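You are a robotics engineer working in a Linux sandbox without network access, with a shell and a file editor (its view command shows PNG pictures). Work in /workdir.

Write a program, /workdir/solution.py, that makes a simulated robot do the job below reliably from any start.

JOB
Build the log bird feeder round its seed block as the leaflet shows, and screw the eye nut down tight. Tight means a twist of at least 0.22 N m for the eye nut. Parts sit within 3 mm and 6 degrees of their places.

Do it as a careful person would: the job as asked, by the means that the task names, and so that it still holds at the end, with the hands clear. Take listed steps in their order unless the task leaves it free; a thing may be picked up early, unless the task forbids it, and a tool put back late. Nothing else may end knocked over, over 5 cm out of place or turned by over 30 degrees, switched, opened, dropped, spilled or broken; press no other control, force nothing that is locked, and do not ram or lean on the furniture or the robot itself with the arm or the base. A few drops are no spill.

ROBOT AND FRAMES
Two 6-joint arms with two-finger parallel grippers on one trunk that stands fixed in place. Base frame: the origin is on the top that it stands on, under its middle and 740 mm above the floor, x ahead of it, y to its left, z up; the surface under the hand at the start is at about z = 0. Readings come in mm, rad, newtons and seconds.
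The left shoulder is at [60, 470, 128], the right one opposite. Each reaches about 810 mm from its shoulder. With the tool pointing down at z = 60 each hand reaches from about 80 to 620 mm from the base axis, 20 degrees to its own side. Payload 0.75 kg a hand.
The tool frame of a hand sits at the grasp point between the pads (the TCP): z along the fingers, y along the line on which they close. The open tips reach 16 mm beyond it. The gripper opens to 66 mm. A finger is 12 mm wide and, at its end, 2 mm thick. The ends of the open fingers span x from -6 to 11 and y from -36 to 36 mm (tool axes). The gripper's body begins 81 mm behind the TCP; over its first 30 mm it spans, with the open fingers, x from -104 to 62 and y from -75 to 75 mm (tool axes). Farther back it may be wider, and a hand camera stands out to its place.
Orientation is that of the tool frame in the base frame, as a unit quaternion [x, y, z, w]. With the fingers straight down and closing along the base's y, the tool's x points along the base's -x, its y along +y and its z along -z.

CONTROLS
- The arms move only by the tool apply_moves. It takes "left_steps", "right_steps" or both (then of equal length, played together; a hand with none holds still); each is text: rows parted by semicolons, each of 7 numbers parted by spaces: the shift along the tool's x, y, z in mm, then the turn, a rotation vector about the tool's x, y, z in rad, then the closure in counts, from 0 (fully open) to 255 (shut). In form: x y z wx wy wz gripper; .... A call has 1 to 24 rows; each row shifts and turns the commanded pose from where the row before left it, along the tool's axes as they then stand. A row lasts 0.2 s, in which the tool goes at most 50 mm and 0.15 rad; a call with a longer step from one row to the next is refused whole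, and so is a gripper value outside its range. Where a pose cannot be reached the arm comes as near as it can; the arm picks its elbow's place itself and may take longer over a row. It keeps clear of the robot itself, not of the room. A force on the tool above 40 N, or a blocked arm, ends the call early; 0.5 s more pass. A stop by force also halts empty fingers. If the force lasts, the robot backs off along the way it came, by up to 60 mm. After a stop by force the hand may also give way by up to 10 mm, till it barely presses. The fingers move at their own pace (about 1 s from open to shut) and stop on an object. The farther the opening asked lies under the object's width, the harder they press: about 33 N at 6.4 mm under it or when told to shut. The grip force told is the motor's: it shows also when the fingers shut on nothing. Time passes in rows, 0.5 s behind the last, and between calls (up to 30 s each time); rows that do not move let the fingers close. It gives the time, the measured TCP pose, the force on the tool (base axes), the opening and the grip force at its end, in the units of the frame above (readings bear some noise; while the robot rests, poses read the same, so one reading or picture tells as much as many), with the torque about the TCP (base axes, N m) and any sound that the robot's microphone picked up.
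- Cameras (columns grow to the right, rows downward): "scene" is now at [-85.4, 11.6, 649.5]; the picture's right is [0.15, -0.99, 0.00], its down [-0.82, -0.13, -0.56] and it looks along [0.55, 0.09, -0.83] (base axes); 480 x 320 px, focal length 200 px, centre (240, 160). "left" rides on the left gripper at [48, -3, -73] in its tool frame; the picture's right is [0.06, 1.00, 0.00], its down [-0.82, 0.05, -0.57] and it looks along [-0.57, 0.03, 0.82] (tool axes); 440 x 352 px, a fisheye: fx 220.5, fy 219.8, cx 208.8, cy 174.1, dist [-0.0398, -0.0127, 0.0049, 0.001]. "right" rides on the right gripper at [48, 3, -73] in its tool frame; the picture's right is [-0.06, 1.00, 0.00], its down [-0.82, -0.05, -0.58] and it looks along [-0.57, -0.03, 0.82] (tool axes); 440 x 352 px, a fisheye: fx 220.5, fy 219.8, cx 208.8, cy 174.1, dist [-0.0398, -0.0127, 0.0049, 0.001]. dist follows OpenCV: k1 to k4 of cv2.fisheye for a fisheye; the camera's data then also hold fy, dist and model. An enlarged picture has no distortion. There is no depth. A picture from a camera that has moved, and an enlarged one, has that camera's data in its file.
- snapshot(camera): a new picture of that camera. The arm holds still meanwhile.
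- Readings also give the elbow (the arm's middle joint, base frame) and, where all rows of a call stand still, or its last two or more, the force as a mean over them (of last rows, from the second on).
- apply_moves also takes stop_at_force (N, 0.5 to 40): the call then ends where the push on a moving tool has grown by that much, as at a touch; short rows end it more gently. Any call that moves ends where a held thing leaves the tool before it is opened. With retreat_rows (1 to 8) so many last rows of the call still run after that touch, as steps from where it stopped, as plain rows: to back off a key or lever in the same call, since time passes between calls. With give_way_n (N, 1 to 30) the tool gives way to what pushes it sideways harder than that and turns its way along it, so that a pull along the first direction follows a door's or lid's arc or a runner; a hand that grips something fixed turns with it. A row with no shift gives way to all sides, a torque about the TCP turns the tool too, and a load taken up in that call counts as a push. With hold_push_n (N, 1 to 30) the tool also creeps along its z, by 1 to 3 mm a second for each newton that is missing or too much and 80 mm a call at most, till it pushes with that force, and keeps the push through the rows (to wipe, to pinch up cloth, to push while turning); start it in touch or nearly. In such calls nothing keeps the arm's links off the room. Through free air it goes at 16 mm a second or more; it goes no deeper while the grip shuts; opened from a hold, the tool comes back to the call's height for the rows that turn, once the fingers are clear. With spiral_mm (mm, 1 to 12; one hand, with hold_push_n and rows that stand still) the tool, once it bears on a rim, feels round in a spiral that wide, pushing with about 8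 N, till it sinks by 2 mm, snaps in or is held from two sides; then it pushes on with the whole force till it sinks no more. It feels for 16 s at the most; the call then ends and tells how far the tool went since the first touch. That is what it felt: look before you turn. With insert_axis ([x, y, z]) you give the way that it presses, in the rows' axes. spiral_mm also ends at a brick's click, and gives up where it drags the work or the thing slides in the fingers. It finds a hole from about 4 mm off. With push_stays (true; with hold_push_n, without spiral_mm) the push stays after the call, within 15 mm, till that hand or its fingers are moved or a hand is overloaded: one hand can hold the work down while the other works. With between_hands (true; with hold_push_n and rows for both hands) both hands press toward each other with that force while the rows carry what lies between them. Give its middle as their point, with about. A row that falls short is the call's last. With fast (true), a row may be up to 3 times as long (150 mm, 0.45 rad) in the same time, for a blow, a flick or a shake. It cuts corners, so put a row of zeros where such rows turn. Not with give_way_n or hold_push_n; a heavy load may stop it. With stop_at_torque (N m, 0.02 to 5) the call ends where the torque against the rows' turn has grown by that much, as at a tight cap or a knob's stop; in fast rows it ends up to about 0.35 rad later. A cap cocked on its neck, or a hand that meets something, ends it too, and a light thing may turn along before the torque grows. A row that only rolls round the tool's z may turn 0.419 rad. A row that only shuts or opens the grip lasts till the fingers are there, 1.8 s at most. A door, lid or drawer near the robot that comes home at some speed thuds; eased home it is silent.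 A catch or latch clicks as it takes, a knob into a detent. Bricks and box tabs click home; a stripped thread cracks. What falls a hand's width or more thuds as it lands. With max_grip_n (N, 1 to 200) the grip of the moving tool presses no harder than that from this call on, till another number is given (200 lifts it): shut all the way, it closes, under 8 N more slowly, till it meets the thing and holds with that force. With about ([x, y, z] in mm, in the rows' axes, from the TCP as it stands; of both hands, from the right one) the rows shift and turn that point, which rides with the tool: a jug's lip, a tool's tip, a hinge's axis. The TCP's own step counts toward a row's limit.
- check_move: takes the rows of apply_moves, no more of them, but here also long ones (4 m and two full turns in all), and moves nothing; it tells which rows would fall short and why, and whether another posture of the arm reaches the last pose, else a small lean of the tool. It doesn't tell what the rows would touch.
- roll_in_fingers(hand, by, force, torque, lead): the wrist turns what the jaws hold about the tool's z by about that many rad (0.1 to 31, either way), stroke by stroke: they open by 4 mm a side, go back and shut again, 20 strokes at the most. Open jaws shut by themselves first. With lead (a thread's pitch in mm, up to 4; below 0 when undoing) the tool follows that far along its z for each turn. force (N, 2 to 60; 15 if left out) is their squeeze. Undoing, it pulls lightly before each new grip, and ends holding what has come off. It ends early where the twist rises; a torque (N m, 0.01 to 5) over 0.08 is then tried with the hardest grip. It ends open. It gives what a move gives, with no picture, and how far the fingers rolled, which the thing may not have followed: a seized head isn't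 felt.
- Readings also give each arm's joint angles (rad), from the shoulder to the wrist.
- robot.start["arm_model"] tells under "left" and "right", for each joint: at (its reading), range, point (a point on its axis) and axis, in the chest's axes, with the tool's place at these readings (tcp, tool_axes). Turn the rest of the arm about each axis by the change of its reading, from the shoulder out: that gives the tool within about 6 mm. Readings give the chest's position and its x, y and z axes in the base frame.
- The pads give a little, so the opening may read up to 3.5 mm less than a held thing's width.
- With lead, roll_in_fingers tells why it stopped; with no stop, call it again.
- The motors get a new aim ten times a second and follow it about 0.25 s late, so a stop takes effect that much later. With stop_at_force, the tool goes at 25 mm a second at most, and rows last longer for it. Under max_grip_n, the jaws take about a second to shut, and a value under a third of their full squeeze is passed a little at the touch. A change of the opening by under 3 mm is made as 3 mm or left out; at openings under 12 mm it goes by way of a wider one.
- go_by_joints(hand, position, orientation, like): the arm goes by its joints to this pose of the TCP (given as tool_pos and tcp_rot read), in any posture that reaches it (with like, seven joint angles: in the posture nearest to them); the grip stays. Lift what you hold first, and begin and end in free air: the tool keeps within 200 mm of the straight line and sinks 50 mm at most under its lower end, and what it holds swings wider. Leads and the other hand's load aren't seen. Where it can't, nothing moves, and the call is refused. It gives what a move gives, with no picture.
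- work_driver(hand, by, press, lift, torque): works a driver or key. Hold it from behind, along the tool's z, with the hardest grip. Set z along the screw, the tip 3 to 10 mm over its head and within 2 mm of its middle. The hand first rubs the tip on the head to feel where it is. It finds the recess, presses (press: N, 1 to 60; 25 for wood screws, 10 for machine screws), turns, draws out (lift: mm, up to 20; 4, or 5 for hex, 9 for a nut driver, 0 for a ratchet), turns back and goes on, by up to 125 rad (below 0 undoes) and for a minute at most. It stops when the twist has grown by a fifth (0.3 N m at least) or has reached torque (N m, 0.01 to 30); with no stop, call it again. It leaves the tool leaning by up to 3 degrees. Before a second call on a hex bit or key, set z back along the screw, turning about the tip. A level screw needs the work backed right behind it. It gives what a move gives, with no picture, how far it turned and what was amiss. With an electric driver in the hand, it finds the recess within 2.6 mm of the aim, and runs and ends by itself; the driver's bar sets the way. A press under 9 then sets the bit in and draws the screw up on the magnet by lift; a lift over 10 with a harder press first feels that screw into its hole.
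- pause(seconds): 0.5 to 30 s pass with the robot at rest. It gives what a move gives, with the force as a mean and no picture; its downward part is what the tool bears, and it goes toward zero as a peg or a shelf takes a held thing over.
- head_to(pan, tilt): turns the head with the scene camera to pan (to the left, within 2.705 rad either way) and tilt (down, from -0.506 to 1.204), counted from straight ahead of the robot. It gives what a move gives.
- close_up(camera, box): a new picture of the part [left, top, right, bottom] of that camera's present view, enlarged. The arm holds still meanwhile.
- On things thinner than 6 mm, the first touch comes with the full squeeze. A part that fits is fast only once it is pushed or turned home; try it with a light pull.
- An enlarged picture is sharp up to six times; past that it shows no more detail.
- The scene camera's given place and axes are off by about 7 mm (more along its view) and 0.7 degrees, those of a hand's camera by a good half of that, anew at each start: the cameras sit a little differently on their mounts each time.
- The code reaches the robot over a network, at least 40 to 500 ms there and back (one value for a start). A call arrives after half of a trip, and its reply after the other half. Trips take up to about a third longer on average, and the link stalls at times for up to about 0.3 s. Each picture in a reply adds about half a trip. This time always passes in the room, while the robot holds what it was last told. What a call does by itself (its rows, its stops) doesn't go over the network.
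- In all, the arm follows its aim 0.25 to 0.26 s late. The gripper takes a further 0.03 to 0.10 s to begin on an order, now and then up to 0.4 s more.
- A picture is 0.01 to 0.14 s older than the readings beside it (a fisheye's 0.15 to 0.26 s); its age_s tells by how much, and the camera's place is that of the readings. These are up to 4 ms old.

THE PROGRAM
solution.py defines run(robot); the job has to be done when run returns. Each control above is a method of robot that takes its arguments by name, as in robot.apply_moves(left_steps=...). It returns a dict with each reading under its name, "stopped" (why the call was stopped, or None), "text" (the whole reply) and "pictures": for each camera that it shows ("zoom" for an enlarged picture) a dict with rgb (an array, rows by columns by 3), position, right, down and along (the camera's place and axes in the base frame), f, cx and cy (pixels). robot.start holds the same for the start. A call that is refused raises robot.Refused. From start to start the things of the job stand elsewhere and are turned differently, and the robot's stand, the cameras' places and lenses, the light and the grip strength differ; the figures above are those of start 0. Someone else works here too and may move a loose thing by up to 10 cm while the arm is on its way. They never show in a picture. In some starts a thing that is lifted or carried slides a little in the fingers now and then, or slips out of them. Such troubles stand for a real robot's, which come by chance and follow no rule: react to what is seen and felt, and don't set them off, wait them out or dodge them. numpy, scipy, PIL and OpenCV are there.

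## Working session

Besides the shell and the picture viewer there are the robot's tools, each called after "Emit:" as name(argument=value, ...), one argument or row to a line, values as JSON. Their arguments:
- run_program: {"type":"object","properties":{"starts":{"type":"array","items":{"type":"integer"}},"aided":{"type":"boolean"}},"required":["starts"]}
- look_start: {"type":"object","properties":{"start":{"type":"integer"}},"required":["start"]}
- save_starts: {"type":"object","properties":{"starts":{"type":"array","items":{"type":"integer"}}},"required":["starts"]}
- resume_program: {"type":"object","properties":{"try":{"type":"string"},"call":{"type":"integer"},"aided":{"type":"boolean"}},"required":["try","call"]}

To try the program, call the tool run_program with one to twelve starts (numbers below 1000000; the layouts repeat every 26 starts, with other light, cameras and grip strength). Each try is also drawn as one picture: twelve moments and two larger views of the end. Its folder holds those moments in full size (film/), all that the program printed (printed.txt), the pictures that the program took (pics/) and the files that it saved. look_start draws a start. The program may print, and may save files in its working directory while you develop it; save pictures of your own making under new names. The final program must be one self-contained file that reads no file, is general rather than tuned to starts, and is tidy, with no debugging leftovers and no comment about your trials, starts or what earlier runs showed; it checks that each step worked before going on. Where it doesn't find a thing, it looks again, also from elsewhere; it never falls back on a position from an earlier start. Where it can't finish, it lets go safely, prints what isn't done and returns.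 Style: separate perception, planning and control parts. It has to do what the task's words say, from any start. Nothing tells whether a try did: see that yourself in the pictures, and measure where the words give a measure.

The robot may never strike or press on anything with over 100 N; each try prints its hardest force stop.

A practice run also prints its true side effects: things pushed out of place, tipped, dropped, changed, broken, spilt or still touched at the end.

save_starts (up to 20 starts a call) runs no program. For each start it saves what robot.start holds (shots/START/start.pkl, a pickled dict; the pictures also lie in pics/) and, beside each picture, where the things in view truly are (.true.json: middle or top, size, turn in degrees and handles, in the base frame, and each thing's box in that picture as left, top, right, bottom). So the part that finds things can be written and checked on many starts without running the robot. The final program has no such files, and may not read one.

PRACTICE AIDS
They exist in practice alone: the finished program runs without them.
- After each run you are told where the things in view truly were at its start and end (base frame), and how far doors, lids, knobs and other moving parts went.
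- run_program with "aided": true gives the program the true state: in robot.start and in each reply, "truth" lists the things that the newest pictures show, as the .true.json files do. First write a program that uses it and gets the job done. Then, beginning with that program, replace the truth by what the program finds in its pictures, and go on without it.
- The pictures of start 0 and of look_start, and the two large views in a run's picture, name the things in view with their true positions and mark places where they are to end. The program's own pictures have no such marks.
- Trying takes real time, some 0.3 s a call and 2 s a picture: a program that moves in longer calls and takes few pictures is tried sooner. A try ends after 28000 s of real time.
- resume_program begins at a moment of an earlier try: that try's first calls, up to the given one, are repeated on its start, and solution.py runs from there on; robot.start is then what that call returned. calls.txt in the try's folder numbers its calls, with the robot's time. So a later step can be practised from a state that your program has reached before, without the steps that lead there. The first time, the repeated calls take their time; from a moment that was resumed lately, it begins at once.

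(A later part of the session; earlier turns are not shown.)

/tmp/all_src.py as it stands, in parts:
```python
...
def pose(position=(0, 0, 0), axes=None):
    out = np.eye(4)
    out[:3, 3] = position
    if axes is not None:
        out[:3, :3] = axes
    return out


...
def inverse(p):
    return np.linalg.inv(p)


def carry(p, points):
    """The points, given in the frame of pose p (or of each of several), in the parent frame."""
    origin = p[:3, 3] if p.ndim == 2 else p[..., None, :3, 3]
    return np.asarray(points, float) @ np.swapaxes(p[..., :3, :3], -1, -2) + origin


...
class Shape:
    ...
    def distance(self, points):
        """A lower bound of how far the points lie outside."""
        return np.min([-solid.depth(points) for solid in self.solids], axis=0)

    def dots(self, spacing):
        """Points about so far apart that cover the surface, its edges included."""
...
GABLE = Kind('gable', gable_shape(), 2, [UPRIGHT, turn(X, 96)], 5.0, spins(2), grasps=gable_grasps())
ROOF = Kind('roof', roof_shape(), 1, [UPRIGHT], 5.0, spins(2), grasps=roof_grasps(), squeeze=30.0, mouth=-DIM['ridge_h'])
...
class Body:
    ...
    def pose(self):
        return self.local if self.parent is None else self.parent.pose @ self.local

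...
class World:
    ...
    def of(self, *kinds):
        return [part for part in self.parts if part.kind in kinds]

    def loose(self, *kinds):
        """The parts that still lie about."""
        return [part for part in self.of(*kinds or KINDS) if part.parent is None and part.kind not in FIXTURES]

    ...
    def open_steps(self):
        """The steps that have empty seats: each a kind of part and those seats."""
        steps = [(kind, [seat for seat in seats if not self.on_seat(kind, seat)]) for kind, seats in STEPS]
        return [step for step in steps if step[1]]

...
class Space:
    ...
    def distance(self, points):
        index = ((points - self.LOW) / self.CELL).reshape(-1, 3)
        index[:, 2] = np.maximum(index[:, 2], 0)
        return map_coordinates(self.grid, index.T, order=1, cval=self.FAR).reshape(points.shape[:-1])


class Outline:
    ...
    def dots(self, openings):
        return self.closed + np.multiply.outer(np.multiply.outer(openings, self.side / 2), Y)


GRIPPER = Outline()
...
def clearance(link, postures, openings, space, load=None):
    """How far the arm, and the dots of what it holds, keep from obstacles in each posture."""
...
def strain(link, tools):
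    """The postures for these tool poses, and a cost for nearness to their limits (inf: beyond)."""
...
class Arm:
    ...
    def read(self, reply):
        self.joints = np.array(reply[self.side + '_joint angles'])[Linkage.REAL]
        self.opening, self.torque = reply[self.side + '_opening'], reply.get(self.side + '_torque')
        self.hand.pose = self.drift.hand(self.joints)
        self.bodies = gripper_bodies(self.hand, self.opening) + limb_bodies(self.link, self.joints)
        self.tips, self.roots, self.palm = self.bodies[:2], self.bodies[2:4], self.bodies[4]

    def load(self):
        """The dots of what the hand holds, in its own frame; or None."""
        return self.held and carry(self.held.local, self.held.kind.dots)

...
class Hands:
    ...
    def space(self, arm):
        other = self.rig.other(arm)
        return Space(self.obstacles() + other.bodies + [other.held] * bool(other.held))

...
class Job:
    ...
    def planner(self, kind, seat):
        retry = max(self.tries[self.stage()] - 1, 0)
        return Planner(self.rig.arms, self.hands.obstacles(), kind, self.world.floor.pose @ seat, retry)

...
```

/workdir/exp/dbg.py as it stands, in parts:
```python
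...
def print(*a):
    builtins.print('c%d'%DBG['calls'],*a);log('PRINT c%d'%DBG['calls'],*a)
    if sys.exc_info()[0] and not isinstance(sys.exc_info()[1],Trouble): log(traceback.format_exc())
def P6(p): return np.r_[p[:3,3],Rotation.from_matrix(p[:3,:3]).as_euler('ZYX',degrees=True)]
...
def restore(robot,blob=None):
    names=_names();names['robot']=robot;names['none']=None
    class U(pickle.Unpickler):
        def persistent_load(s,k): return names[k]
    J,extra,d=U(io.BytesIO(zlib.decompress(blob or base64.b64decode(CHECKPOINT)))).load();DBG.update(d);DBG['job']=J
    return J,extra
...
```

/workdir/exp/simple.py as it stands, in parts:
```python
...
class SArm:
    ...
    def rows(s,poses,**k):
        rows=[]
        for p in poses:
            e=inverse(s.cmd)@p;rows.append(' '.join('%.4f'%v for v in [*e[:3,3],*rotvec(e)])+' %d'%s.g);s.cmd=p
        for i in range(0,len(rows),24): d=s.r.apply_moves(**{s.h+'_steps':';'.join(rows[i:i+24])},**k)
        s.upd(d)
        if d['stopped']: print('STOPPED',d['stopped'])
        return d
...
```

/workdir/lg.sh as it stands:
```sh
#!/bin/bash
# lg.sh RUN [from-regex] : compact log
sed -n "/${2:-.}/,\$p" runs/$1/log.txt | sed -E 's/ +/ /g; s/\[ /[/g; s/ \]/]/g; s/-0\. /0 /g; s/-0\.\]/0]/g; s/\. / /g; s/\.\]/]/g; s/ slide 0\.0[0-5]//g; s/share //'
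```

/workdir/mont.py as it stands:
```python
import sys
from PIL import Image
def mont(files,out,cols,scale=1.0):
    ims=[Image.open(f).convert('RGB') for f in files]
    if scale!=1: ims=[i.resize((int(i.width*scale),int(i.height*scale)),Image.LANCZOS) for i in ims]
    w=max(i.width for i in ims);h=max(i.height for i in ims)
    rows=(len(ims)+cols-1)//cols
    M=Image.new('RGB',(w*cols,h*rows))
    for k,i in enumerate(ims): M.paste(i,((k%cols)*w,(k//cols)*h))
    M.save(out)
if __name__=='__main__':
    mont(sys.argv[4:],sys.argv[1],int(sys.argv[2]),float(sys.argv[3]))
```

View /workdir/m.png

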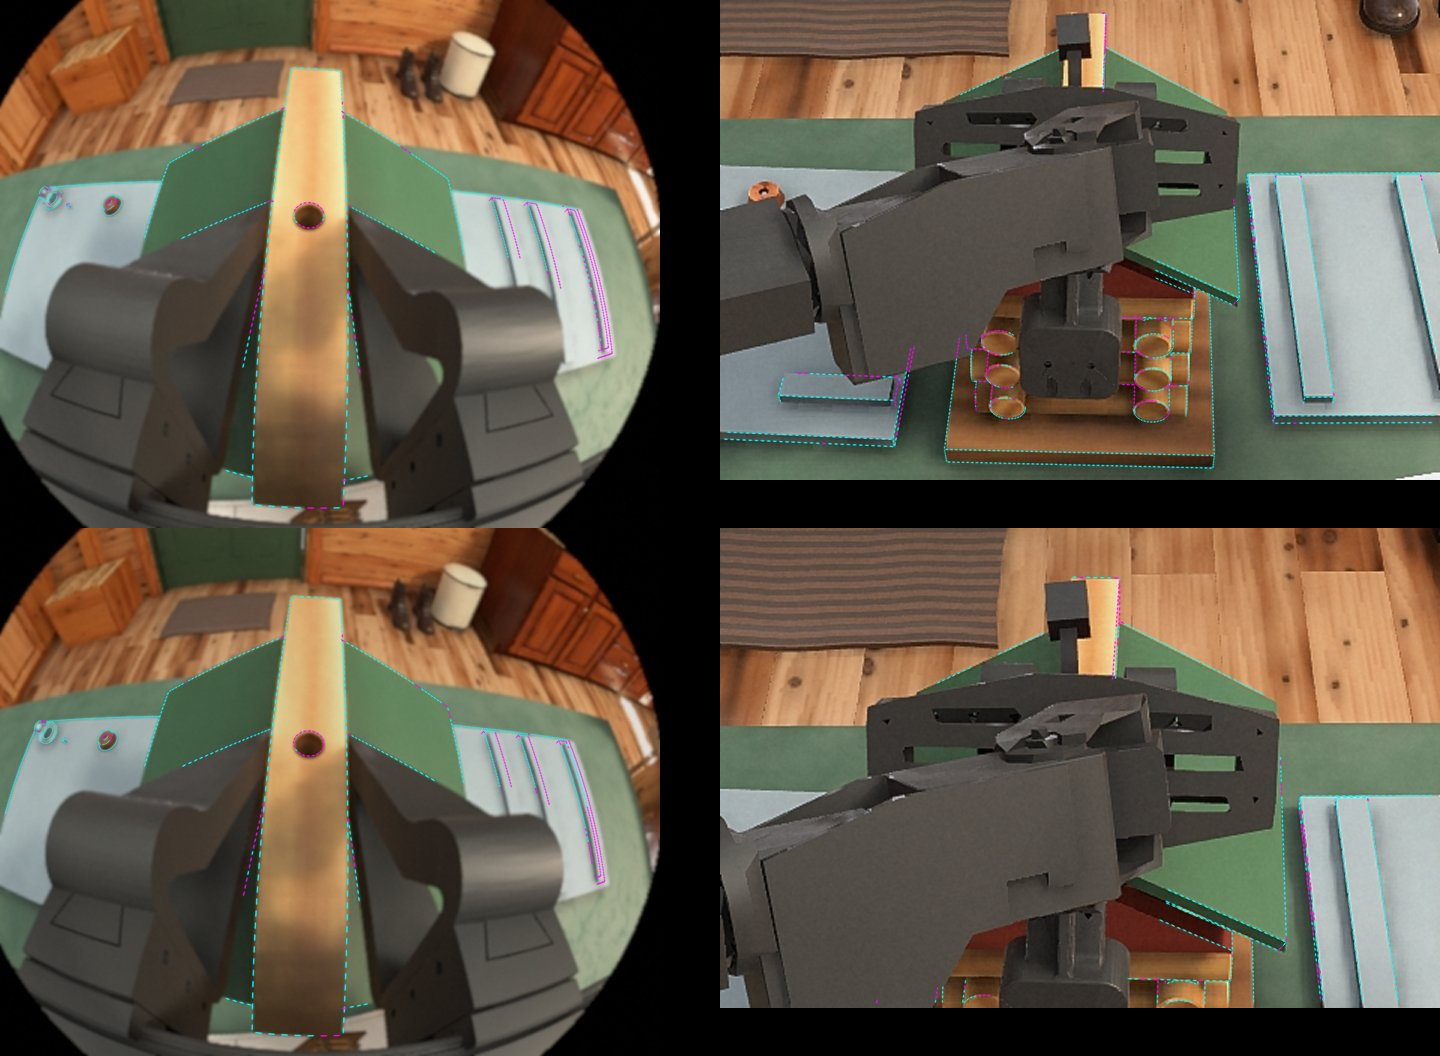

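```bash
cd /workdir; R=runs/041_start54; ls $R/L131*; python3 mont.py m.png 3 0.8 $R/L131_0.jpg $R/L131_1.jpg $R/L131_2.jpg; cat > rep.py <<'EOF'
"""rep.py RUN a b [side]: calls a..b"""
import pickle,sys,numpy as np
f=open('/workdir/runs/%s/replies.pkl'%sys.argv[1],'rb');a,b=map(int,sys.argv[2:4])
while True:
    try: n,c,k,r=pickle.load(f)
    except EOFError: break
    if a<=n<=b:
        side=[s for s in('left','right') if s+'_steps' in k or k.get('hand')==s]
        if side:
            s=side[0];rows=np.array([[float(x) for x in w.split()] for w in k.get(s+'_steps','0 0 0 0 0 0 0').split(';')])
            print(n,c[:5],s[0],len(rows),rows[:,:3].sum(0).round(1),'->',r[s+'_tool_pos'],'F',r.get(s+'_contact_force'),'op',r[s+'_opening'],r[s+'_finger_force'],(r['stopped'] or '')[:60],'t',r['t'])
        else: print(n,c,k.get('camera',''),[(t['name'][-6:],t['centre'],t.get('tilt')) for t in r.get('truth',()) if t['name'] in sys.argv[4:]])
EOF
python3 rep.py 041_start54 708 719 'copper collar' 'feeder floor'
```

```text
runs/041_start54/L131_0.jpg
runs/041_start54/L131_1.jpg
runs/041_start54/L131_2.jpg
708 apply l 8 [-2.4 -1.8 -4.3] -> [511.3, 9.8, 215.2] F [16.3, -19.8, 7.6] op 26.7 15.4  t 1013.5
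709 snapshot left [(' floor', [522.0, 7.0, 103.0], 0), ('collar', [524.0, 7.0, 211.0], 1)]
710 close_up left [(' floor', [522.0, 7.0, 103.0], 0), ('collar', [524.0, 7.0, 211.0], 1)]
711 close_up scene [(' floor', [522.0, 7.0, 103.0], 0), ('collar', [524.0, 7.0, 211.0], 1)]
712 apply l 3 [ 1.  -0.8  5.3] -> [511.0, 10.3, 216.3] F [-15.7, 18.7, -7.5] op 26.7 15.1  t 1016.1
713 snapshot left [(' floor', [522.0, 7.0, 103.0], 0), ('collar', [524.0, 8.0, 212.0], 1)]
714 close_up left [(' floor', [522.0, 7.0, 103.0], 0), ('collar', [524.0, 8.0, 212.0], 1)]
715 close_up scene [(' floor', [522.0, 7.0, 103.0], 0), ('collar', [524.0, 8.0, 212.0], 1)]
716 apply l 7 [-1.6  1.4 -5.7] -> [511.9, 9.8, 214.7] F [15.0, -18.1, 7.9] op 26.7 15.4  t 1019.6
717 apply l 24 [-1.3  0.5 -1.4] -> [508.9, 9.8, 205.8] F [-10.0, 13.9, -5.7] op 5.6 0.8 stopped in row 11 (left hand): the held thing left the tool; t 1022.3
718 apply l 2 [0. 0. 0.] -> [509.4, 10.2, 206.4] F [-10.9, 13.2, -7.1] op 17.1 0.1  t 1023.6
719 apply l 7 [  3.3   3.6 -28. ] -> [498.5, 13.5, 219.7] F [17.1, -20.0, 4.0] op 17.1 0.0  t 1025.5
```

View /workdir/m.png

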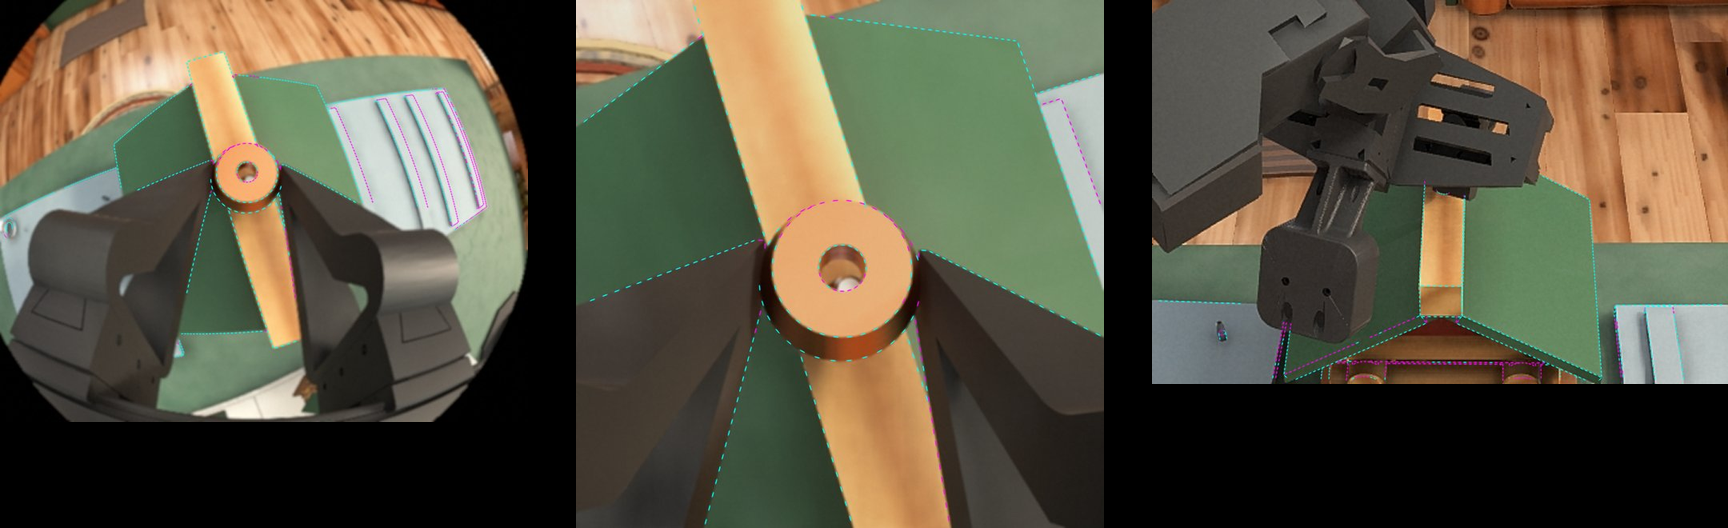

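```bash
cd /workdir; ./lg.sh 041_start57 '^CP 660' | grep -v '^ L\|misfit align\|^ grip' | cut -c1-230 | head -120
```

```text
CP 660 stage 3 try 2 t 958 real 1525
survey c 664
rack[470,-206,0,-180,0,0] | loor[453,46,1,-86,0,0] | flet[285,12,0,6,0,0] | tray[469,344,0,0,0,0] | nut?[556,395,21,131,-3,93] | llar?[577,325,11,122,0,1]
 misfit enter [[-0.0, 0.3, 43.4]]
 misfit enter [[1.1, 1.8, 25.9]]
 judged roof False 0.88 [-0.1 -2.9 0.3 0.2 -0.1 0.7] SEAT Terr [1 0 1] yaw -0 tilt 0/0
CP 746 stage 2 try 1 t 1056 real 1822
check roof
 judged roof True 0.86 [-0.2 -0.8 -0.3 0.4 -0.2 0.7] SEAT Terr [1 0 1] yaw -0 tilt 0/0
explore collar [576.6 325.4 15.3] left [566.4 361.9 47.7 -79.1 -44.8 179.7]
 -> [(array([575.8, 326 , 12.6, -82.1, -0.1, 0.3]), np.True_)]
perch [575.8 326 12.6 -82.1 -0.1 0.3]
take collar cost 1.8 left [470.4 254.4 18.2 0 0 0] [467.1 263.2 28.8 -70 -35 180] w 27.0
 misfit enter [[0.9, 0.4, 12.6]]
 judged collar True 0.77 [-0.3 0.9 0.5 0.2 0 0] SEAT Terr [0 0 -0.5] yaw 82 tilt 0/0
CP 817 stage 1 try 1 t 1175 real 1967
explore eye nut [572.5 408.9 19.6] left [540.2 391.7 63 20 -45.4 179.6]
 -> [(array([566.4, 391.9, 22.3, 155.2, 0.3, 101.2]), np.True_)]
take eye nut cost 11.5 left [566.4 391.9 22.3 155.2 0.3 101.2] [564.3 387.6 31.3 65.4 -28.8 179.6] w 18.0
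hand-over [342.7 -28.7 198.6 -49.2 -46.4 116.1] cost 7.7 w 7.0
 misfit enter [[0.6, -0.6, -2.6]]
CP 876 stage 0 try 1 t 1266 real 2110
stroke [-0.12, -0.2, -0.31, -0.12, -0.09] z 202.7 floor [457.8 45.4 -85.6] [([452.0, 42.0, 103.0], -87.0)]
CP 898 stage 0 try 2 t 1302 real 2172
stroke [-0.32, -0.11, -0.01] z 202.1 floor [457.2 46 -85.2] [([451.0, 43.0, 103.0], -87.0)]
CP 916 stage 0 try 3 t 1332 real 2227
stroke [-0.07, -0.22, -0.21, -0.09, -0.08] z 202.0 floor [456.8 47.5 -86.3] [([451.0, 45.0, 103.0], -87.0)]
CP 941 stage 0 try 4 t 1373 real 2300
PRINT c946 Trouble: the eye nut is not where it was
CP 946 stage 0 try 5 t 1384 real 2309
survey c 948
rack[470,-206,0,-180,0,0] | loor[461,47,1,-87,0,0] | flet[285,12,0,6,0,0] | tray[469,345,0,0,0,0]
check eye nut
 judged eye nut True 0.65 [0 0 0 0 0 0] SEAT T none
stroke [-0.27, -0.07, -0.03] z 201.7 floor [460.3 46.4 -86.5] [([453.0, 43.0, 103.0], -88.0)]
CP 975 stage 0 try 6 t 1431 real 2375
stroke [-0.07, -0.22, -0.27, -0.15, -0.1] z 201.5 floor [460.4 47.6 -87] [([454.0, 45.0, 103.0], -88.0)]
CP 997 stage 0 try 7 t 1468 real 2441
stroke [-0.38, 0.02, 0.0] z 201.0 floor [460.1 48 -86.6] [([454.0, 45.0, 103.0], -88.0)]
CP 1015 stage 0 try 8 t 1498 real 2491
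stroke [0.0, 0.03, 0.03, 0.03, 0.0] z 201.0 floor [459.8 48.7 -87.5] [([454.0, 46.0, 103.0], -88.0)]
CP 1037 stage 0 try 9 t 1535 real 2560
stroke [-0.05, -0.02, 0.0] z 200.6 floor [459.6 49.2 -87.4] [([454.0, 46.0, 103.0], -89.0)]
CP 1057 stage 0 try 10 t 1567 real 2616
stroke [-0.01, 0.03, -0.02, 0.02, 0.04] z 200.5 floor [459.7 48.6 -88.2] [([453.0, 46.0, 103.0], -89.0)]
CP 1080 stage 0 try 11 t 1604 real 2694
stroke [-0.06, 0.0, 0.01] z 200.1 floor [459.8 48.7 -88.1] [([454.0, 45.0, 103.0], -90.0)]
CP 1098 stage 0 try 12 t 1634 real 2747
stroke [0.01, 0.01, 0.03, 0.0, 0.04] z 200.0 floor [460.1 48.8 -88.9] [([453.0, 46.0, 103.0], -90.0)]
CP 1119 stage 0 try 13 t 1670 real 2821
stroke [0.0, 0.02, -0.04] z 199.5 floor [459.6 49.1 -88.6] [([454.0, 46.0, 103.0], -90.0)]
CP 1138 stage 0 try 14 t 1701 real 2882
stroke [-0.06, 0.09, -0.15, 0.06, -0.01, 0.02] z 199.5 floor [459.7 49.2 -89.6] [([453.0, 47.0, 103.0], -90.0)]
CP 1160 stage 0 try 15 t 1739 real 2962
stroke [-0.01, -0.06] z 199.0 floor [458.5 50.5 -89.5] [([452.0, 48.0, 103.0], -91.0)]
CP 1178 stage 0 try 16 t 1768 real 3011
stroke [-0.02, 0.01, -0.16, 0.02, 0.03, 0.01] z 198.9 floor [459.5 52 -89.8] [([453.0, 49.0, 103.0], -91.0)]
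CP 1203 stage 0 try 17 t 1810 real 3096
stroke [0.01, 0.03] z 198.5 floor [459.4 51.6 -89.8] [([453.0, 49.0, 103.0], -91.0)]
CP 1222 stage 0 try 18 t 1840 real 3150
stroke [0.02, 0.06, -0.19, 0.03, 0.01, 0.02] z 198.5 floor [459.8 51.9 -90.3] [([453.0, 49.0, 103.0], -91.0)]
CP 1245 stage 0 try 19 t 1878 real 3237
stroke [-0.01, -0.03] z 198.0 floor [460.8 51 -90.5] [([455.0, 48.0, 103.0], -92.0)]
CP 1263 stage 0 try 20 t 1908 real 3287
stroke [0.0, 0.07, -0.15, 0.04, -0.07, 0.03] z 198.0 floor [461.6 51 -91.1] [([455.0, 48.0, 103.0], -92.0)]
CP 1288 stage 0 try 21 t 1949 real 3377
stroke [0.03, -0.03] z 197.6 floor [461.9 50.4 -91.4] [([456.0, 47.0, 103.0], -93.0)]
CP 1308 stage 0 try 22 t 1979 real 3429
stroke [-0.06, -0.08, 0.06, -0.02, 0.01] z 197.6 floor [462 51 -91.9] [([456.0, 48.0, 103.0], -93.0)]
CP 1329 stage 0 try 23 t 2015 real 3503
stroke [-0.11, -0.01, -0.02] z 197.0 floor [462.7 50.8 -91.9] [([457.0, 47.0, 103.0], -93.0)]
CP 1348 stage 0 try 24 t 2046 real 3562
stroke [-0.06, 0.0, 0.01, 0.05, 0.06] z 197.0 floor [462.8 50.6 -92.8] [([457.0, 47.0, 103.0], -94.0)]
CP 1371 stage 0 try 25 t 2084 real 3642
stroke [-0.02, 0.0, 0.02] z 196.7 floor [462.7 51.4 -93.3] [([457.0, 47.0, 103.0], -94.0)]
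CP 1393 stage 0 try 26 t 2117 real 3706
stroke [0.05, 0.08, 0.02, 0.18, 0.23, 0.29] z 196.9 floor [462.7 51 -94.8] [([457.0, 47.0, 103.0], -95.0)]
CP 1416 stage 0 try 27 t 2156 real 3790
stroke [0.42, 0.29, 0.41, 0.51] z 196.5 floor [462.1 50.9 -98.7] [([456.0, 46.0, 103.0], -99.0)]
PRINT c1440 The feeder is built and the eye nut is tight.
PRINT c1440 t 2196 real 3861
```

```bash
cd /workdir; ./lg.sh 041_start61 'take roof' | sed '/^CP 682/,$d' | grep -v 'misfit align\|^ grip' | cut -c1-200 | head -90
```

```text
take roof cost 6.9 left [413 333.2 84.6 -166.7 -0.2 0.8] [382 325.9 81.7 13.7 -29.8 179.1] w 22.0
 L85 c388 l 0.83/1399 0.85/875 hand [0.1 0.5 -0.8 0 0.1 0.2] tgt [0.4 -0.3 -0.7 -0.2 0.4 0.1] fl [-2.7 1.9 0.7] Terr [-4.9 2.2 0.1] yaw 0 tilt 1/1
hand-over [423.7 140.2 328.5 101.9 -29.3 -42] cost 5.4 w 22.0
 L86 c397 l 0.91/1342 0.91/1002 hand [-0.3 0.4 -0.1 0.1 0.1 -0.1] held [-0.2 0.5 -0.5 0 0.2 -0.2] fl [0 0 0] Terr [-1.1 2.7 0.9] yaw 24 tilt 49/49
 L87 c402 r 0.91/2642 0.94/1786 hand [-0.5 1.1 -0.6 -0.1 -0.1 -0.2] tgt [0.5 -0.7 -0.2 -0.1 0.1 -0.2] fl [0.5 -0.1 0.1] Terr [-1.8 1.7 0.5] yaw 24 tilt 49/49
 L88 c405 r 0.92/2607 0.95/1823 hand [-0.4 0.4 -0.4 0 0 0] tgt [0.3 -0.2 0.4 0 0 0] fl [-0.1 -0.4 0] Terr [-1.2 1.6 -0.1] yaw 24 tilt 49/49
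 L89 c416 r 0.75/5025 0.91/1469 hand [-0.2 0.3 1.4 -0.1 -0.4 0.2] held [-0.4 -1.4 0 0.1 -0.3 0] fl [1.5 1.4 0.4] Terr [-0.7 0.6 2.2] yaw 1 tilt 0/0
 L90 c419 r 0.78/3507 0.89/1573 hand [-1 -0.2 -0.9 0 0 0.1] held [-0.4 -0.1 -0.1 -0.1 0.2 -0.1] fl [0.5 -0.2 -0.6] Terr [-1.6 0.8 3] yaw 1 tilt 1/0
 L91 c424 r 0.80/3638 0.91/1574 hand [0.1 0.3 0 -0.2 0.1 0] held [0.6 0 0.1 0 -0.3 0.1] fl [-0.9 -0.3 -0.1] Terr [-0.7 0.7 1.8] yaw 1 tilt 0/0
 L92 c436 r 0.79/3543 0.92/1576 hand [0.1 0.3 -0.2 0 0.1 0] held [0.2 0 0 0 -0.1 0] fl [-0.3 0 0] Terr [-0.1 1.6 1.5] yaw 1 tilt 0/0
 L93 c446 r 0.80/3530 0.91/1571 hand [0.4 0.2 0.5 0 -0.1 0] held [-0.1 0 0 0 0 0] fl [0 0 0] Terr [-0.2 1.4 1.5] yaw 1 tilt 0/0
 L94 c449 r 0.79/3470 0.91/1566 hand [-0.1 -0.2 -0.1 -0.1 0 0] held [0 0 0.1 0 0 0] fl [0 0 0.2] Terr [-0.3 1.2 1.9] yaw 1 tilt 0/0
 misfit enter [[0.6, 0.1, 29.9]]
 L95 c453 r 0.77/2161 0.92/933 hand [0.1 -0.4 0 0 0 0] tgt [0.7 -0.1 0.5 0 0.2 -1.1] fl [-1 0.8 -0.1] Terr [0.6 0.1 1.5] yaw 1 tilt 0/0 
 judged roof True 0.92 [-0.9 -1.7 0.5 0.3 0 -1] SEAT Terr [-1 1 1] yaw 2 tilt 0/0
CP 453 stage 2 try 1 t 753 real 973
explore collar [578.5 347.7 15.1] left [582.9 348 44.1 -100.6 15.1 179.1]
 L96 c458 l 0.61/504 hand [0.3 -0.4 -0.2 -0.1 -0.1 0] fl [0 0 0] 
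 L97 c461 l 0.66/1080 0.54/407 hand [0.5 -0.3 0 -0.1 -0.1 -0.1] tgt [0.2 1.6 -2.5 7 0 -0.4] fl [0 0 0] Terr [-5.9 0.6 -4.4] yaw 46 tilt 170/0 slide 0.11[-0.1 0 0 0 0 -12] BEST [0.1 0.6 -0.9 1.5 0.1 0]
 -> [(array([577.3, 344.3, 17.5, 164 , -2.3, 169.8]), np.True_)]
take collar cost 9.5 left [577.3 344.3 17.5 164 -2.3 169.8] [577.4 342.5 29.7 64.6 5.4 -176] w 27.0
 L98 c466 l 0.49/2711 0.14/445 hand [0 -0.6 -1.2 -0.1 0 -0.2] tgt [1.5 4.6 -1.9 -1.4 0.6 -36.6] fl [-1.2 -0.1 0.1] Terr [-2.3 4.8 -6.2] yaw 9 tilt 171/0 slide 0.27[-0.7 3.4 0 0 0 -36] BEST [-0.9 3.5 -
PRINT c466 Trouble: the collar is not where it was
CP 466 stage 2 try 2 t 785 real 1007
survey c 467
rack[468,-313,0,180,0,0] | loor[428,-55,0,89,0,0] | flet[284,-9,0,4,0,0] | tray[458,245,0,-3,0,0] | llar?[577,347,14,127,-1,169] | nut?[571,273,23,153,-12,106]
explore collar [577.6 348 10] left [581.2 362.7 37.5 -80.1 0.1 179.2]
 L99 c476 l 0.48/475 hand [0.6 0.8 -1 0 -0.1 -0.1] fl [0 0 0] 
 -> []
survey c 478
rack[468,-313,0,180,0,0] | loor[428,-55,0,89,0,0] | flet[284,-9,0,4,0,0] | tray[458,245,0,-3,0,0] | nut?[571,273,23,153,-12,107] | llar?[578,348,11,-140,0,0]
explore collar [577.9 347.7 15.2] left [576 342.4 47.8 -160.5 14.1 179.2]
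 L100 c487 l 0.49/730 hand [0.5 0.1 -0.9 0 -0.1 0] fl [0 0 0] 
 L101 c490 l 0.56/1222 0.56/384 hand [0.4 -0.2 0.1 0 0 0] tgt [1.9 0.7 -2.9 3.1 -5.5 0.3] fl [0 0 0] Terr [-14.2 6.2 -4.9] yaw -47 tilt 170/0 slide 0.11[0 0.1 0 0 0 -12] BEST [0.7 0.3 -1.2 0.8 -1.6 0]
 -> [(array([576.1, 346.6, 16.6, 70.3, -6.8, 172.7]), np.True_)]
take collar cost 12.4 left [576.1 346.6 16.6 70.3 -6.8 172.7] [574.5 345.9 28.8 20 5 -179.4] w 27.0
 L102 c495 l 0.46/1422 0.30/382 hand [-0.1 -0.7 0 0.1 -0.1 -0.1] tgt [2.3 0.5 -3.3 -4.6 7 -7] fl [0 0 0] Terr [-12.4 6.3 -8.3] yaw -54 tilt 177/0 slide 0.08[3 3.1 0 0 0 -6] BEST [2.3 3.2 -2.7 -3.7 10.
 L103 c498 l 0.54/1392 0.43/363 hand [0.5 -0.3 0.3 0 0 -0.2] tgt [-0.4 -0.1 0 0 10.2 -0.2] fl [0 0 0] Terr [-13.6 6.2 -8.2] yaw -54 tilt 172/0 slide 0.17[-0.1 0.2 0 0 0 36] BEST [-0.1 -0.1 0.2 -0.5 3 
PRINT c498 Trouble: no free path for the left arm
CP 498 stage 2 try 3 t 842 real 1076
survey c 500
rack[468,-313,0,180,0,0] | loor[428,-55,0,89,0,0] | flet[284,-9,0,4,0,0] | tray[458,245,0,-3,0,0] | nut?[571,273,23,152,-12,107] | llar?[578,348,14,63,4,-174]
explore collar [578 347.5 9.2] left [572.6 348.7 40.8 100 14.6 -179.8]
 L104 c509 l 0.55/1617 hand [0.7 -0.5 -0.5 -0.2 -0.1 -0.1] fl [-2.1 0.7 0.2] 
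 -> [(array([3010 , 9020.4, 0 , 64.9, 0 , 0.1]), False)]
survey c 511
rack[468,-313,0,180,0,0] | loor[428,-55,0,89,0,0] | flet[284,-9,0,4,0,0] | tray[458,245,0,-3,0,0] | nut?[571,273,23,152,-11,107] | llar?[575,346,20,-125,-1,-180]
explore collar [575.1 345.8 15.3] left [570.3 348.5 50 80.3 15 -179.4]
 L105 c520 l 0.51/2192 hand [-0.5 -0.1 -0.7 -0.1 0 0] fl [-2.4 0.5 0.3] 
 -> [(array([404.6, -128.1, 9 , 179 , 0.1, -179.9]), False)]
explore collar [404.6 -128.1 4.5] right [416.7 -179.5 45.6 99.9 -44.5 -179.1]
 L106 c525 r 0.57/2210 hand [-0.8 -0.1 -0.6 0.3 -0.3 -0.1] fl [2.2 1.1 1.3] 
 L107 c528 r 0.47/3201 0.00/0 hand [0.3 -0.2 0 0.2 -0.1 0] tgt [0 0 0 0 0 0] fl [0.2 -0.1 0] Terr [-186.1 -423.6 -0.9] yaw 36 tilt 1/0
 -> []
explore collar [600 500 20] left [550 496.1 128.3 -179.8 14.4 179.7]
 L108 c532 l 0.54/305 hand [0.1 0.1 0.2 0 0 0] fl [0 0 0] 
 -> [(array([575.3, 350.6, 20.4, 164.1, -0.4, 179.6]), False)]
explore collar [575.3 350.6 15.9] left [571.3 348.2 53.2 119.9 15 -179.9]
 L109 c536 l 0.41/610 hand [0.7 0 0.2 0.1 0 0] fl [0 0 0] 
 L110 c539 l 0.47/1473 0.58/472 hand [0.7 -0.3 0 0 0 0] tgt [-0.1 0.5 0.6 1 0.4 1] fl [0 0 0] Terr [-2.7 0.9 -0.2] yaw 18 tilt 0/0[0 0 0 0 0 12] BEST [0 0 0.1 0.1 0 0.5] 0.59
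 -> [(array([577.6, 347.2, 11.6, -43.1, -0.4, -0.2]), np.True_)]
perch [577.6 347.2 11.6 -43.1 -0.4 -0.2]
 L111 c543 l 0.60/1579 0.61/389 hand [-0.6 -0.7 -0.3 -0.1 0 -0.1] tgt [0 0 -0.4 1.1 0.4 0] fl [0 0 0] Terr [-2.6 0.8 -0.6] yaw 18 tilt 1/0
 L112 c553 l 0.88/1190 0.88/1035 0.92/154 hand [-0.1 0 -0.2 -0.1 -0.1 0] held [-0.4 -0.8 1 -0.4 -0.1 -0.1] tgt [0.4 -0.2 0 0 0 0.1] fl [0 0 0]
take collar cost 3.2 left [454.4 154.1 18.2 0 0 0] [450.8 163.8 28 -70 -40 180] w 27.0
 L113 c562 l 0.72/1703 0.52/414 hand [0.4 -0.5 -0.1 0 0 0.1] tgt [0.2 0.9 0.6 -0.4 -0.2 0] fl [-1.7 0.3 0.1] Terr [0.4 0.7 0] yaw 80 tilt 0/0
 L114 c574 l 0.64/4554 0.54/169 hand [1.1 -0.3 0.8 -0.6 -0.2 0.3] held [-0.4 0.2 0.1 0.2 0.8 0.2] fl [2.3 -2.6 -1.8] Terr [-1.1 1.7 0.8] yaw 82 tilt 0/2 slide 0.13[-1.4 0.5 -19.9 -1.9 -5.7 0] BEST [0 
 L115 c578 l 0.71/4501 0.56/393 hand [0.4 0 -0.8 0.5 0 0.1] held [-0.1 0.1 -0.2 0 -0.8 0] fl [0.3 0.3 -0.1] Terr [-1.6 1.8 0.2] yaw 82 tilt 1/2 slide 0.11[-1.4 0.5 -20 -2.1 -5.6 0] BEST [0 0 0 0 0.1 0
 L116 c583 l 0.72/4529 0.55/393 hand [-0.1 -0.5 0.1 0.1 0 0] held [0 0 0 0 0 0] fl [0.3 0 0] Terr [-1.2 1.8 0.7] yaw 83 tilt 0/1 slide 0.08[-1.2 0.2 -20 -2.2 -5.6 0.1] BEST [0 0 0 0 0 0] 0.55
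 L117 c587 l 0.71/4539 0.48/391 hand [-0.2 -0.4 0.4 0 0 -0.1] held [0 0 0 0 0 0] fl [0 0.1 0.1] Terr [-1.5 1.4 0.4] yaw 82 tilt 1/1 slide 0.12[-1 0 -20 -2.2 -5.6 0.1] BEST [0 0 0 0 0 0] 0.48
 misfit enter [[-0.5, -0.7, 18.9]]
 L118 c591 l 0.74/4324 0.57/394 hand [-0.2 -0.1 -1 0.1 0.1 0] held [0 0 0 0 -0.2 0] fl [0.2 -0.2 0] Terr [-1.4 1.5 0.3] yaw 83 tilt 1/1 slide 0.06[-0.2 -0.2 -20.3 2.2 5.6 -0.1] BEST [0 0 0 0 0 0] 0.57
 L119 c597 l 0.73/4520 0.54/393 hand [0.1 -0.3 0.9 -0.1 -0.1 0] held [0 0 0 0 0 0] fl [-0.2 0 0] Terr [-1.2 1.6 0.4] yaw 83 tilt 0/1 slide 0.09[-1 0.3 -20 -2.2 -5.6 0] BEST [0 0 0 0 0 0] 0.55
 L120 c607 l 0.73/4528 0.53/393 hand [0.3 0.1 0.3 0 -0.1 0.1] held [0 0 0 0 0 -0.1] fl [-0.1 0 0] Terr [-1.5 1.1 0.5] yaw 82 tilt 0/1 slide 0.07[-1 0.3 -20 -2.1 -5.6 0] BEST [0 0 0 0 0 0] 0.53
 !! 609 apply_moves stopped in row 9 (left hand): the held thing left the tool; the commanded pose is now the measured one | 
PRINT c609 Trouble: a part has slipped from the left hand
CP 609 stage 1 try 1 t 1020 real 1300
 !! 610 apply_moves None | heard: thud
survey c 615
rack[468,-313,0,180,0,0] | loor[430,-55,0,89,0,0] | flet[284,-9,0,4,0,0] | tray[458,244,0,-3,0,0] | nut?[574,271,24,153,-10,106]
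check collar
 L121 c625 r 0.76/3202 0.13/453 hand [2 -0.7 0.5 -0.1 0.2 0.1] tgt [3.2 -2.8 -0.2 0.4 0.8 -0.4] fl [0.3 -0.5 -0.3] Terr [-46.1 246.4 169.3] yaw 2 tilt 1/108 
 judged collar False 0.13 [-2.4 -3.1 -0.2 0.9 -0.4 0] SEAT Terr [-49.2 248.9 169.5] yaw 2 tilt 0/108
 L122 c629 r 0.70/3223 0.03/407 hand [1.6 0.5 1 -0.3 0.2 0.1] tgt [-0.9 1.6 -0.5 0.6 0.2 -0.2] fl [-0.5 2.4 -0.2] Terr [-48.5 248.3 169.4] yaw 2 tilt 1/108 
 judged collar False 0.03 [-0.5 0.2 -0.5 0.3 -0.5 0] SEAT Terr [-48.3 248.8 169.8] yaw 2 tilt 0/108
 L123 c633 r 0.68/2891 0.04/408 hand [-0.4 0.7 0.4 -0.1 0.1 0.2] tgt [-0.8 0.9 0.8 -0.4 -0.2 0.1] fl [-0.3 0.4 0.1] Terr [-49.5 249.3 171] yaw 2 tilt 0/108 
 judged collar False 0.04 [0.8 0.6 0.8 -0.2 0.4 0] SEAT Terr [-48.9 248.5 170.2] yaw 2 tilt 0/108
check roof
 L124 c636 r 0.86/1517 0.92/1016 hand [0.1 -0.7 0.2 0 -0.1 0] tgt [0.8 -1.4 0.3 -0.5 -0.1 0] fl [-0.1 -0.5 -0.1] Terr [0 -0.1 1.3] yaw 2 tilt 0/0 
 judged roof True 0.92 [-0.9 -0.9 0.3 -0.1 0.5 0.1] SEAT Terr [-1 1 1] yaw 2 tilt 0/0
```

```bash
cd /workdir; ./lg.sh 041_start63 | sed '/^CP 438/,$d' | grep -v '^ L\|misfit\|^ grip' | cut -c1-330 | sed -n '1,14p;/^CP 3[5-9]/,$p'; python3 rep.py 041_start63 3 430 gable | grep gable | awk '{$2="";$3="";k=$0;sub(/^[0-9]+/,"",k); if(k!=l)print; l=k}' | cut -c1-150 | tail -12; R=runs/041_start63; ls $R/S*; python3 mont.py m.png 3 0.8 runs/041_start61/L097_0.jpg runs/041_start61/L097_1.jpg runs/041_start61/L110_1.jpg
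```

```text
CP 0 stage 16 try 1 t 0 real 0
rack[502,-267,0,180,0,0] | loor[460,10,0,-93,0,0] | flet[293,-9,0,7,0,0] | able?[496,223,22,-2,0,1] | able[460,154,27,0,0,0] | roof[390,379,90,-69,-3,3] | tray[506,285,0,0,0,0] | lock?[638,202,41,107,0,83] | log[413,-342,27,-90,0,1] | log[459,-190,26,90,0,-1] | log[591,-190,27,-92,-1,2] | log[503,-190,27,89,1,-3] | log[589,-343,
explore seed block [637.8 202.2 40.6] left [615.1 194.2 103.2 22.6 -31.2 177.9]
 -> [(array([639.4, 193.2, 48 , -36.4, 10.1, -1.1]), np.True_)]
take seed block cost 0.4 left [639.4 193.2 48 -36.4 10.1 -1.1] [633.9 197.3 51.5 -35.4 -37.9 178.6] w 54.0
PRINT c42 Trouble: the seed block is not where it was
CP 42 stage 16 try 2 t 73 real 116
survey c 46
rack[502,-267,0,180,0,0] | loor[460,10,0,-93,0,0] | flet[293,-9,0,7,0,0] | able[460,154,27,0,0,0] | roof[386,377,94,-69,-4,3] | tray[506,285,0,0,0,0] | log[414,-342,27,-90,0,1] | log[459,-190,26,90,0,-2] | log[591,-190,27,-92,-2,3] | log[503,-190,27,89,0,-4] | log[589,-343,28,90,0,-3] | log[502,-343,27,90,0,-4] | log[458,-342,26
explore seed block [563.4 235.9 48.8] left [500 234.9 119.2 -1.5 -44.3 -178.4]
 -> [(array([563.2, 236.2, 49 , -114.3, 0 , 0]), np.True_)]
take seed block cost 0.7 left [563.2 236.2 49 -114.3 0 0] [562.5 243.5 51.3 -84.3 -48 -179.9] w 54.0
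 judged seed block True 0.77 [-0.4 0.3 0.6 0.2 -0.1 -0.1] SEAT Terr [0 0 -0.5] yaw -4 tilt 0/0
CP 90 stage 15 try 1 t 172 real 248
CP 374 stage 5 try 1 t 706 real 886
explore gable [486.2 277.9 19.7] left [493.5 276.7 105.6 19.7 -0.2 179.4]
 -> [(array([490.8, 259.3, 22.9, -166 , 1.3, 95.6]), np.True_)]
take gable cost 2.2 left [460 154.6 26.6 -0.4 0.4 -0.1] [439.7 154.7 53.8 -0.4 -41.6 179.9] w 12.0
 judged gable True 0.76 [0.2 0.7 0.4 0 0.4 0.3] SEAT Terr [-0.1 0.6 0.5] yaw -1 tilt 0/0
CP 422 stage 4 try 1 t 777 real 982
PRINT c422 Trouble: no hand can take the gable
CP 422 stage 4 try 2 t 777 real 982
survey c 423
rack[502,-267,0,180,0,0] | loor[463,11,0,-93,0,0] | flet[293,-9,0,7,0,0] | roof?[384,375,98,-70,-5,3] | tray[506,285,0,0,0,0] | nut?[597,383,29,128,-1,121] | llar?[595,265,11,59,0,1] | able?[490,258,22,-166,0,95]
check gable
 judged gable True 0.67 [-0.6 0.5 0.9 0.4 0.4 0.8] SEAT Terr [-0.1 0.6 0.5] yaw -1 tilt 0/0
explore gable [485.5 277.3 20.5] left [488.6 248.2 99.3 -79.8 14.6 180]
 -> [(array([490.5, 259.7, 21.6, -166.1, 0.1, 95.2]), np.True_)]
PRINT c438 Trouble: no hand can take the gable
3   [('gable', [465.0, 160.0, 46.0], 0), ('gable', [500.0, 229.0, 42.0], 1)]
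47   [('gable', [465.0, 160.0, 46.0], 0), ('gable', [490.0, 283.0, 20.0], 96)]
393   [('gable', [513.0, 17.0, 159.0], 1), ('gable', [490.0, 283.0, 20.0], 96)]
395   [('gable', [514.0, 16.0, 143.0], 0), ('gable', [490.0, 283.0, 20.0], 96)]
397   [('gable', [514.0, 16.0, 141.0], 0), ('gable', [490.0, 283.0, 20.0], 96)]
402   [('gable', [512.0, 17.0, 141.0], 1), ('gable', [490.0, 283.0, 20.0], 96)]
405   [('gable', [514.0, 16.0, 141.0], 0), ('gable', [490.0, 283.0, 20.0], 96)]
410   [('gable', [512.0, 16.0, 143.0], 1), ('gable', [490.0, 283.0, 20.0], 96)]
416   [('gable', [512.0, 16.0, 143.0], 0), ('gable', [490.0, 283.0, 20.0], 96)]
422   [('gable', [513.0, 15.0, 134.0], 0), ('gable', [490.0, 283.0, 20.0], 96)]
runs/041_start63/S0026.jpg
runs/041_start63/S0052.jpg
runs/041_start63/S0098.jpg
runs/041_start63/S0429.jpg
runs/041_start63/S0445.jpg
runs/041_start63/S0460.jpg
runs/041_start63/S0475.jpg
runs/041_start63/S0490.jpg
runs/041_start63/S0505.jpg
runs/041_start63/S0518.jpg
runs/041_start63/S0533.jpg
runs/041_start63/S0548.jpg
runs/041_start63/S0561.jpg
runs/041_start63/S0576.jpg
```

View /workdir/m.png

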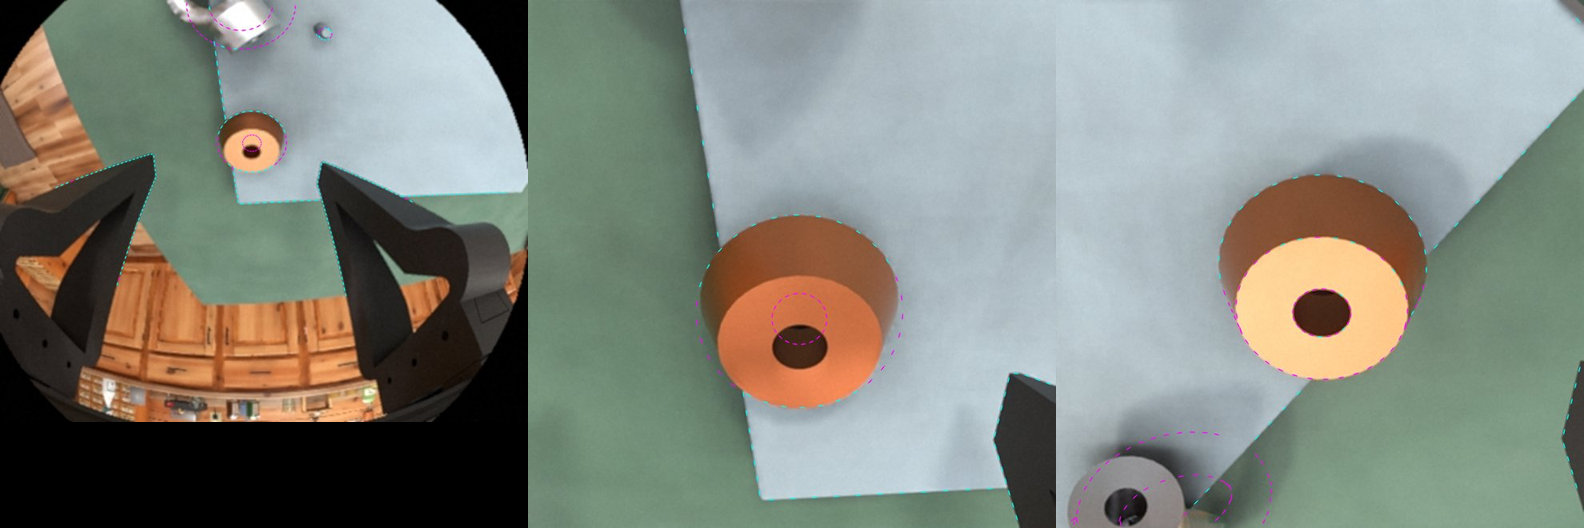

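```bash
cd /workdir; cat > off.py <<'EOF'
"""offline loader with the debug layer: from off import *"""
import glob,os,json,sys
_src=''.join(open(f).read() for f in sorted(glob.glob('/workdir/src/*.py')))+'\n'+open('/workdir/exp/dbg.py').read()
open('/tmp/all_src.py','w').write(_src)
os.makedirs('/tmp/off',exist_ok=True);os.chdir('/tmp/off')
exec(compile(_src,'/tmp/all_src.py','exec'))
import builtins
print=builtins.print
def log(*a): builtins.print(*a)
class NoRobot:
    class Refused(Exception): pass
def thaw(run,name,robot=None):
    return restore(robot or NoRobot(),open(f'/workdir/runs/{run}/{name}.bin','rb').read())
def grid(ims,cols,out='/workdir/m.png'):
    h=max(i.shape[0] for i in ims);w=max(i.shape[1] for i in ims)
    M=np.zeros((h*((len(ims)+cols-1)//cols),w*cols,3),np.uint8)
    for k,i in enumerate(ims): M[k//cols*h:k//cols*h+i.shape[0],k%cols*w:k%cols*w+i.shape[1]]=i
    cv2.imwrite(out,M)
EOF
cat > t29.py <<'EOF'
from off import *
J,_=thaw('041_start63','cp_422');w=J.world
print(w.table.shape.solids[0].corners[w.table.shape.solids[0].corners[:,2]==0])
kind,seats=w.open_steps()[0];g=w.loose(GABLE)[0]
pl=J.planner(kind,seats[0]);print(P6(g.pose),P6(w.of(ROOF)[0].pose))
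idx=np.flatnonzero(GABLE.widths>50)
for arm in J.rig.arms:
    print(arm.side,'seating by peak',pl.seatings[arm][0][idx].min())
    at=(g.pose@GABLE.tools[idx]);post,c=strain(arm.link,at)
    gap=clearance(arm.link,post,np.full(len(idx),66.),pl.space)
    ok=np.isfinite(c);print(np.c_[c,gap][ok].T)
    for k in np.flatnonzero(ok)[:4]:
        d=carry(at[k],GRIPPER.dots(66.));e=pl.space.distance(d)-GRIPPER.margins;m=np.argmin(e);print(P6(at[k]),d[m],e[m],[(p.kind.name,round(float(p.shape.distance(carry(inverse(p.pose),d[m][None]))[0]),1)) for p in w.parts if p.shape.distance(carry(inverse(p.pose),d[m][None]))[0]<8])
EOF
python3 t29.py; ls runs/041_start63/pics | head; python3 mont.py m.png 1 1 runs/041_start63/S0429.jpg
```

```text
[[ 700.  624.    0.]
 [   0.  632.    0.]
 [   0. -368.    0.]
 [ 136. -600.    0.]
 [ 688. -592.    0.]]
[ 490.8  259.3   22.9 -166.     1.3   95.6] [384.5 375.7  96.5 -69.8  -4.8   3.4]
left seating by peak inf
[[  0.1   0.1   0.    0.    0.    0.    0.    0.    0.    0.    0.    0.    0.    0.    0.    0.    0.    0.    0.    0.    0.    0.    0.    0.    0.    0.    0.3   0.2]
 [ -2.2  -2.3  -3.1  -2.4  -3.5  -2.9  -4.6  -4.8  -5.1  -5.6  -5.1  -4.6 -13.   -8.6  -2.6  -3.4  -3.   -2.5  -4.5  -5.3  -5.3  -5.5  -5.7  -6.1  -7.   -6.5 -15.  -13.7]]
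[489.1 280.2  33.9  10.8  28.6 173.6] [488.1 331.9  42.5] -2.21284484411684 [('roof', -2.8)]
[ 494.8  281.3   30.8 -169.2  -28.6 -173.6] [487.7 331.9  42.8] -2.304160828842792 [('roof', -2.8)]
[486.8 279.7  34.3  12.   18.6 174.1] [477.1 330.3  48. ] -3.1141556374504185 [('roof', -2.9)]
[ 493.   281.    32.2 -168.   -18.6 -174.1] [492.4 332.4  40.7] -2.4427493842732613 [('roof', -2.9)]
right seating by peak inf
[]
000_left.json
000_left.png
000_right.json
000_right.png
000_scene.json
000_scene.png
003_left.json
003_left.png
006_zoom.json
006_zoom.png
```

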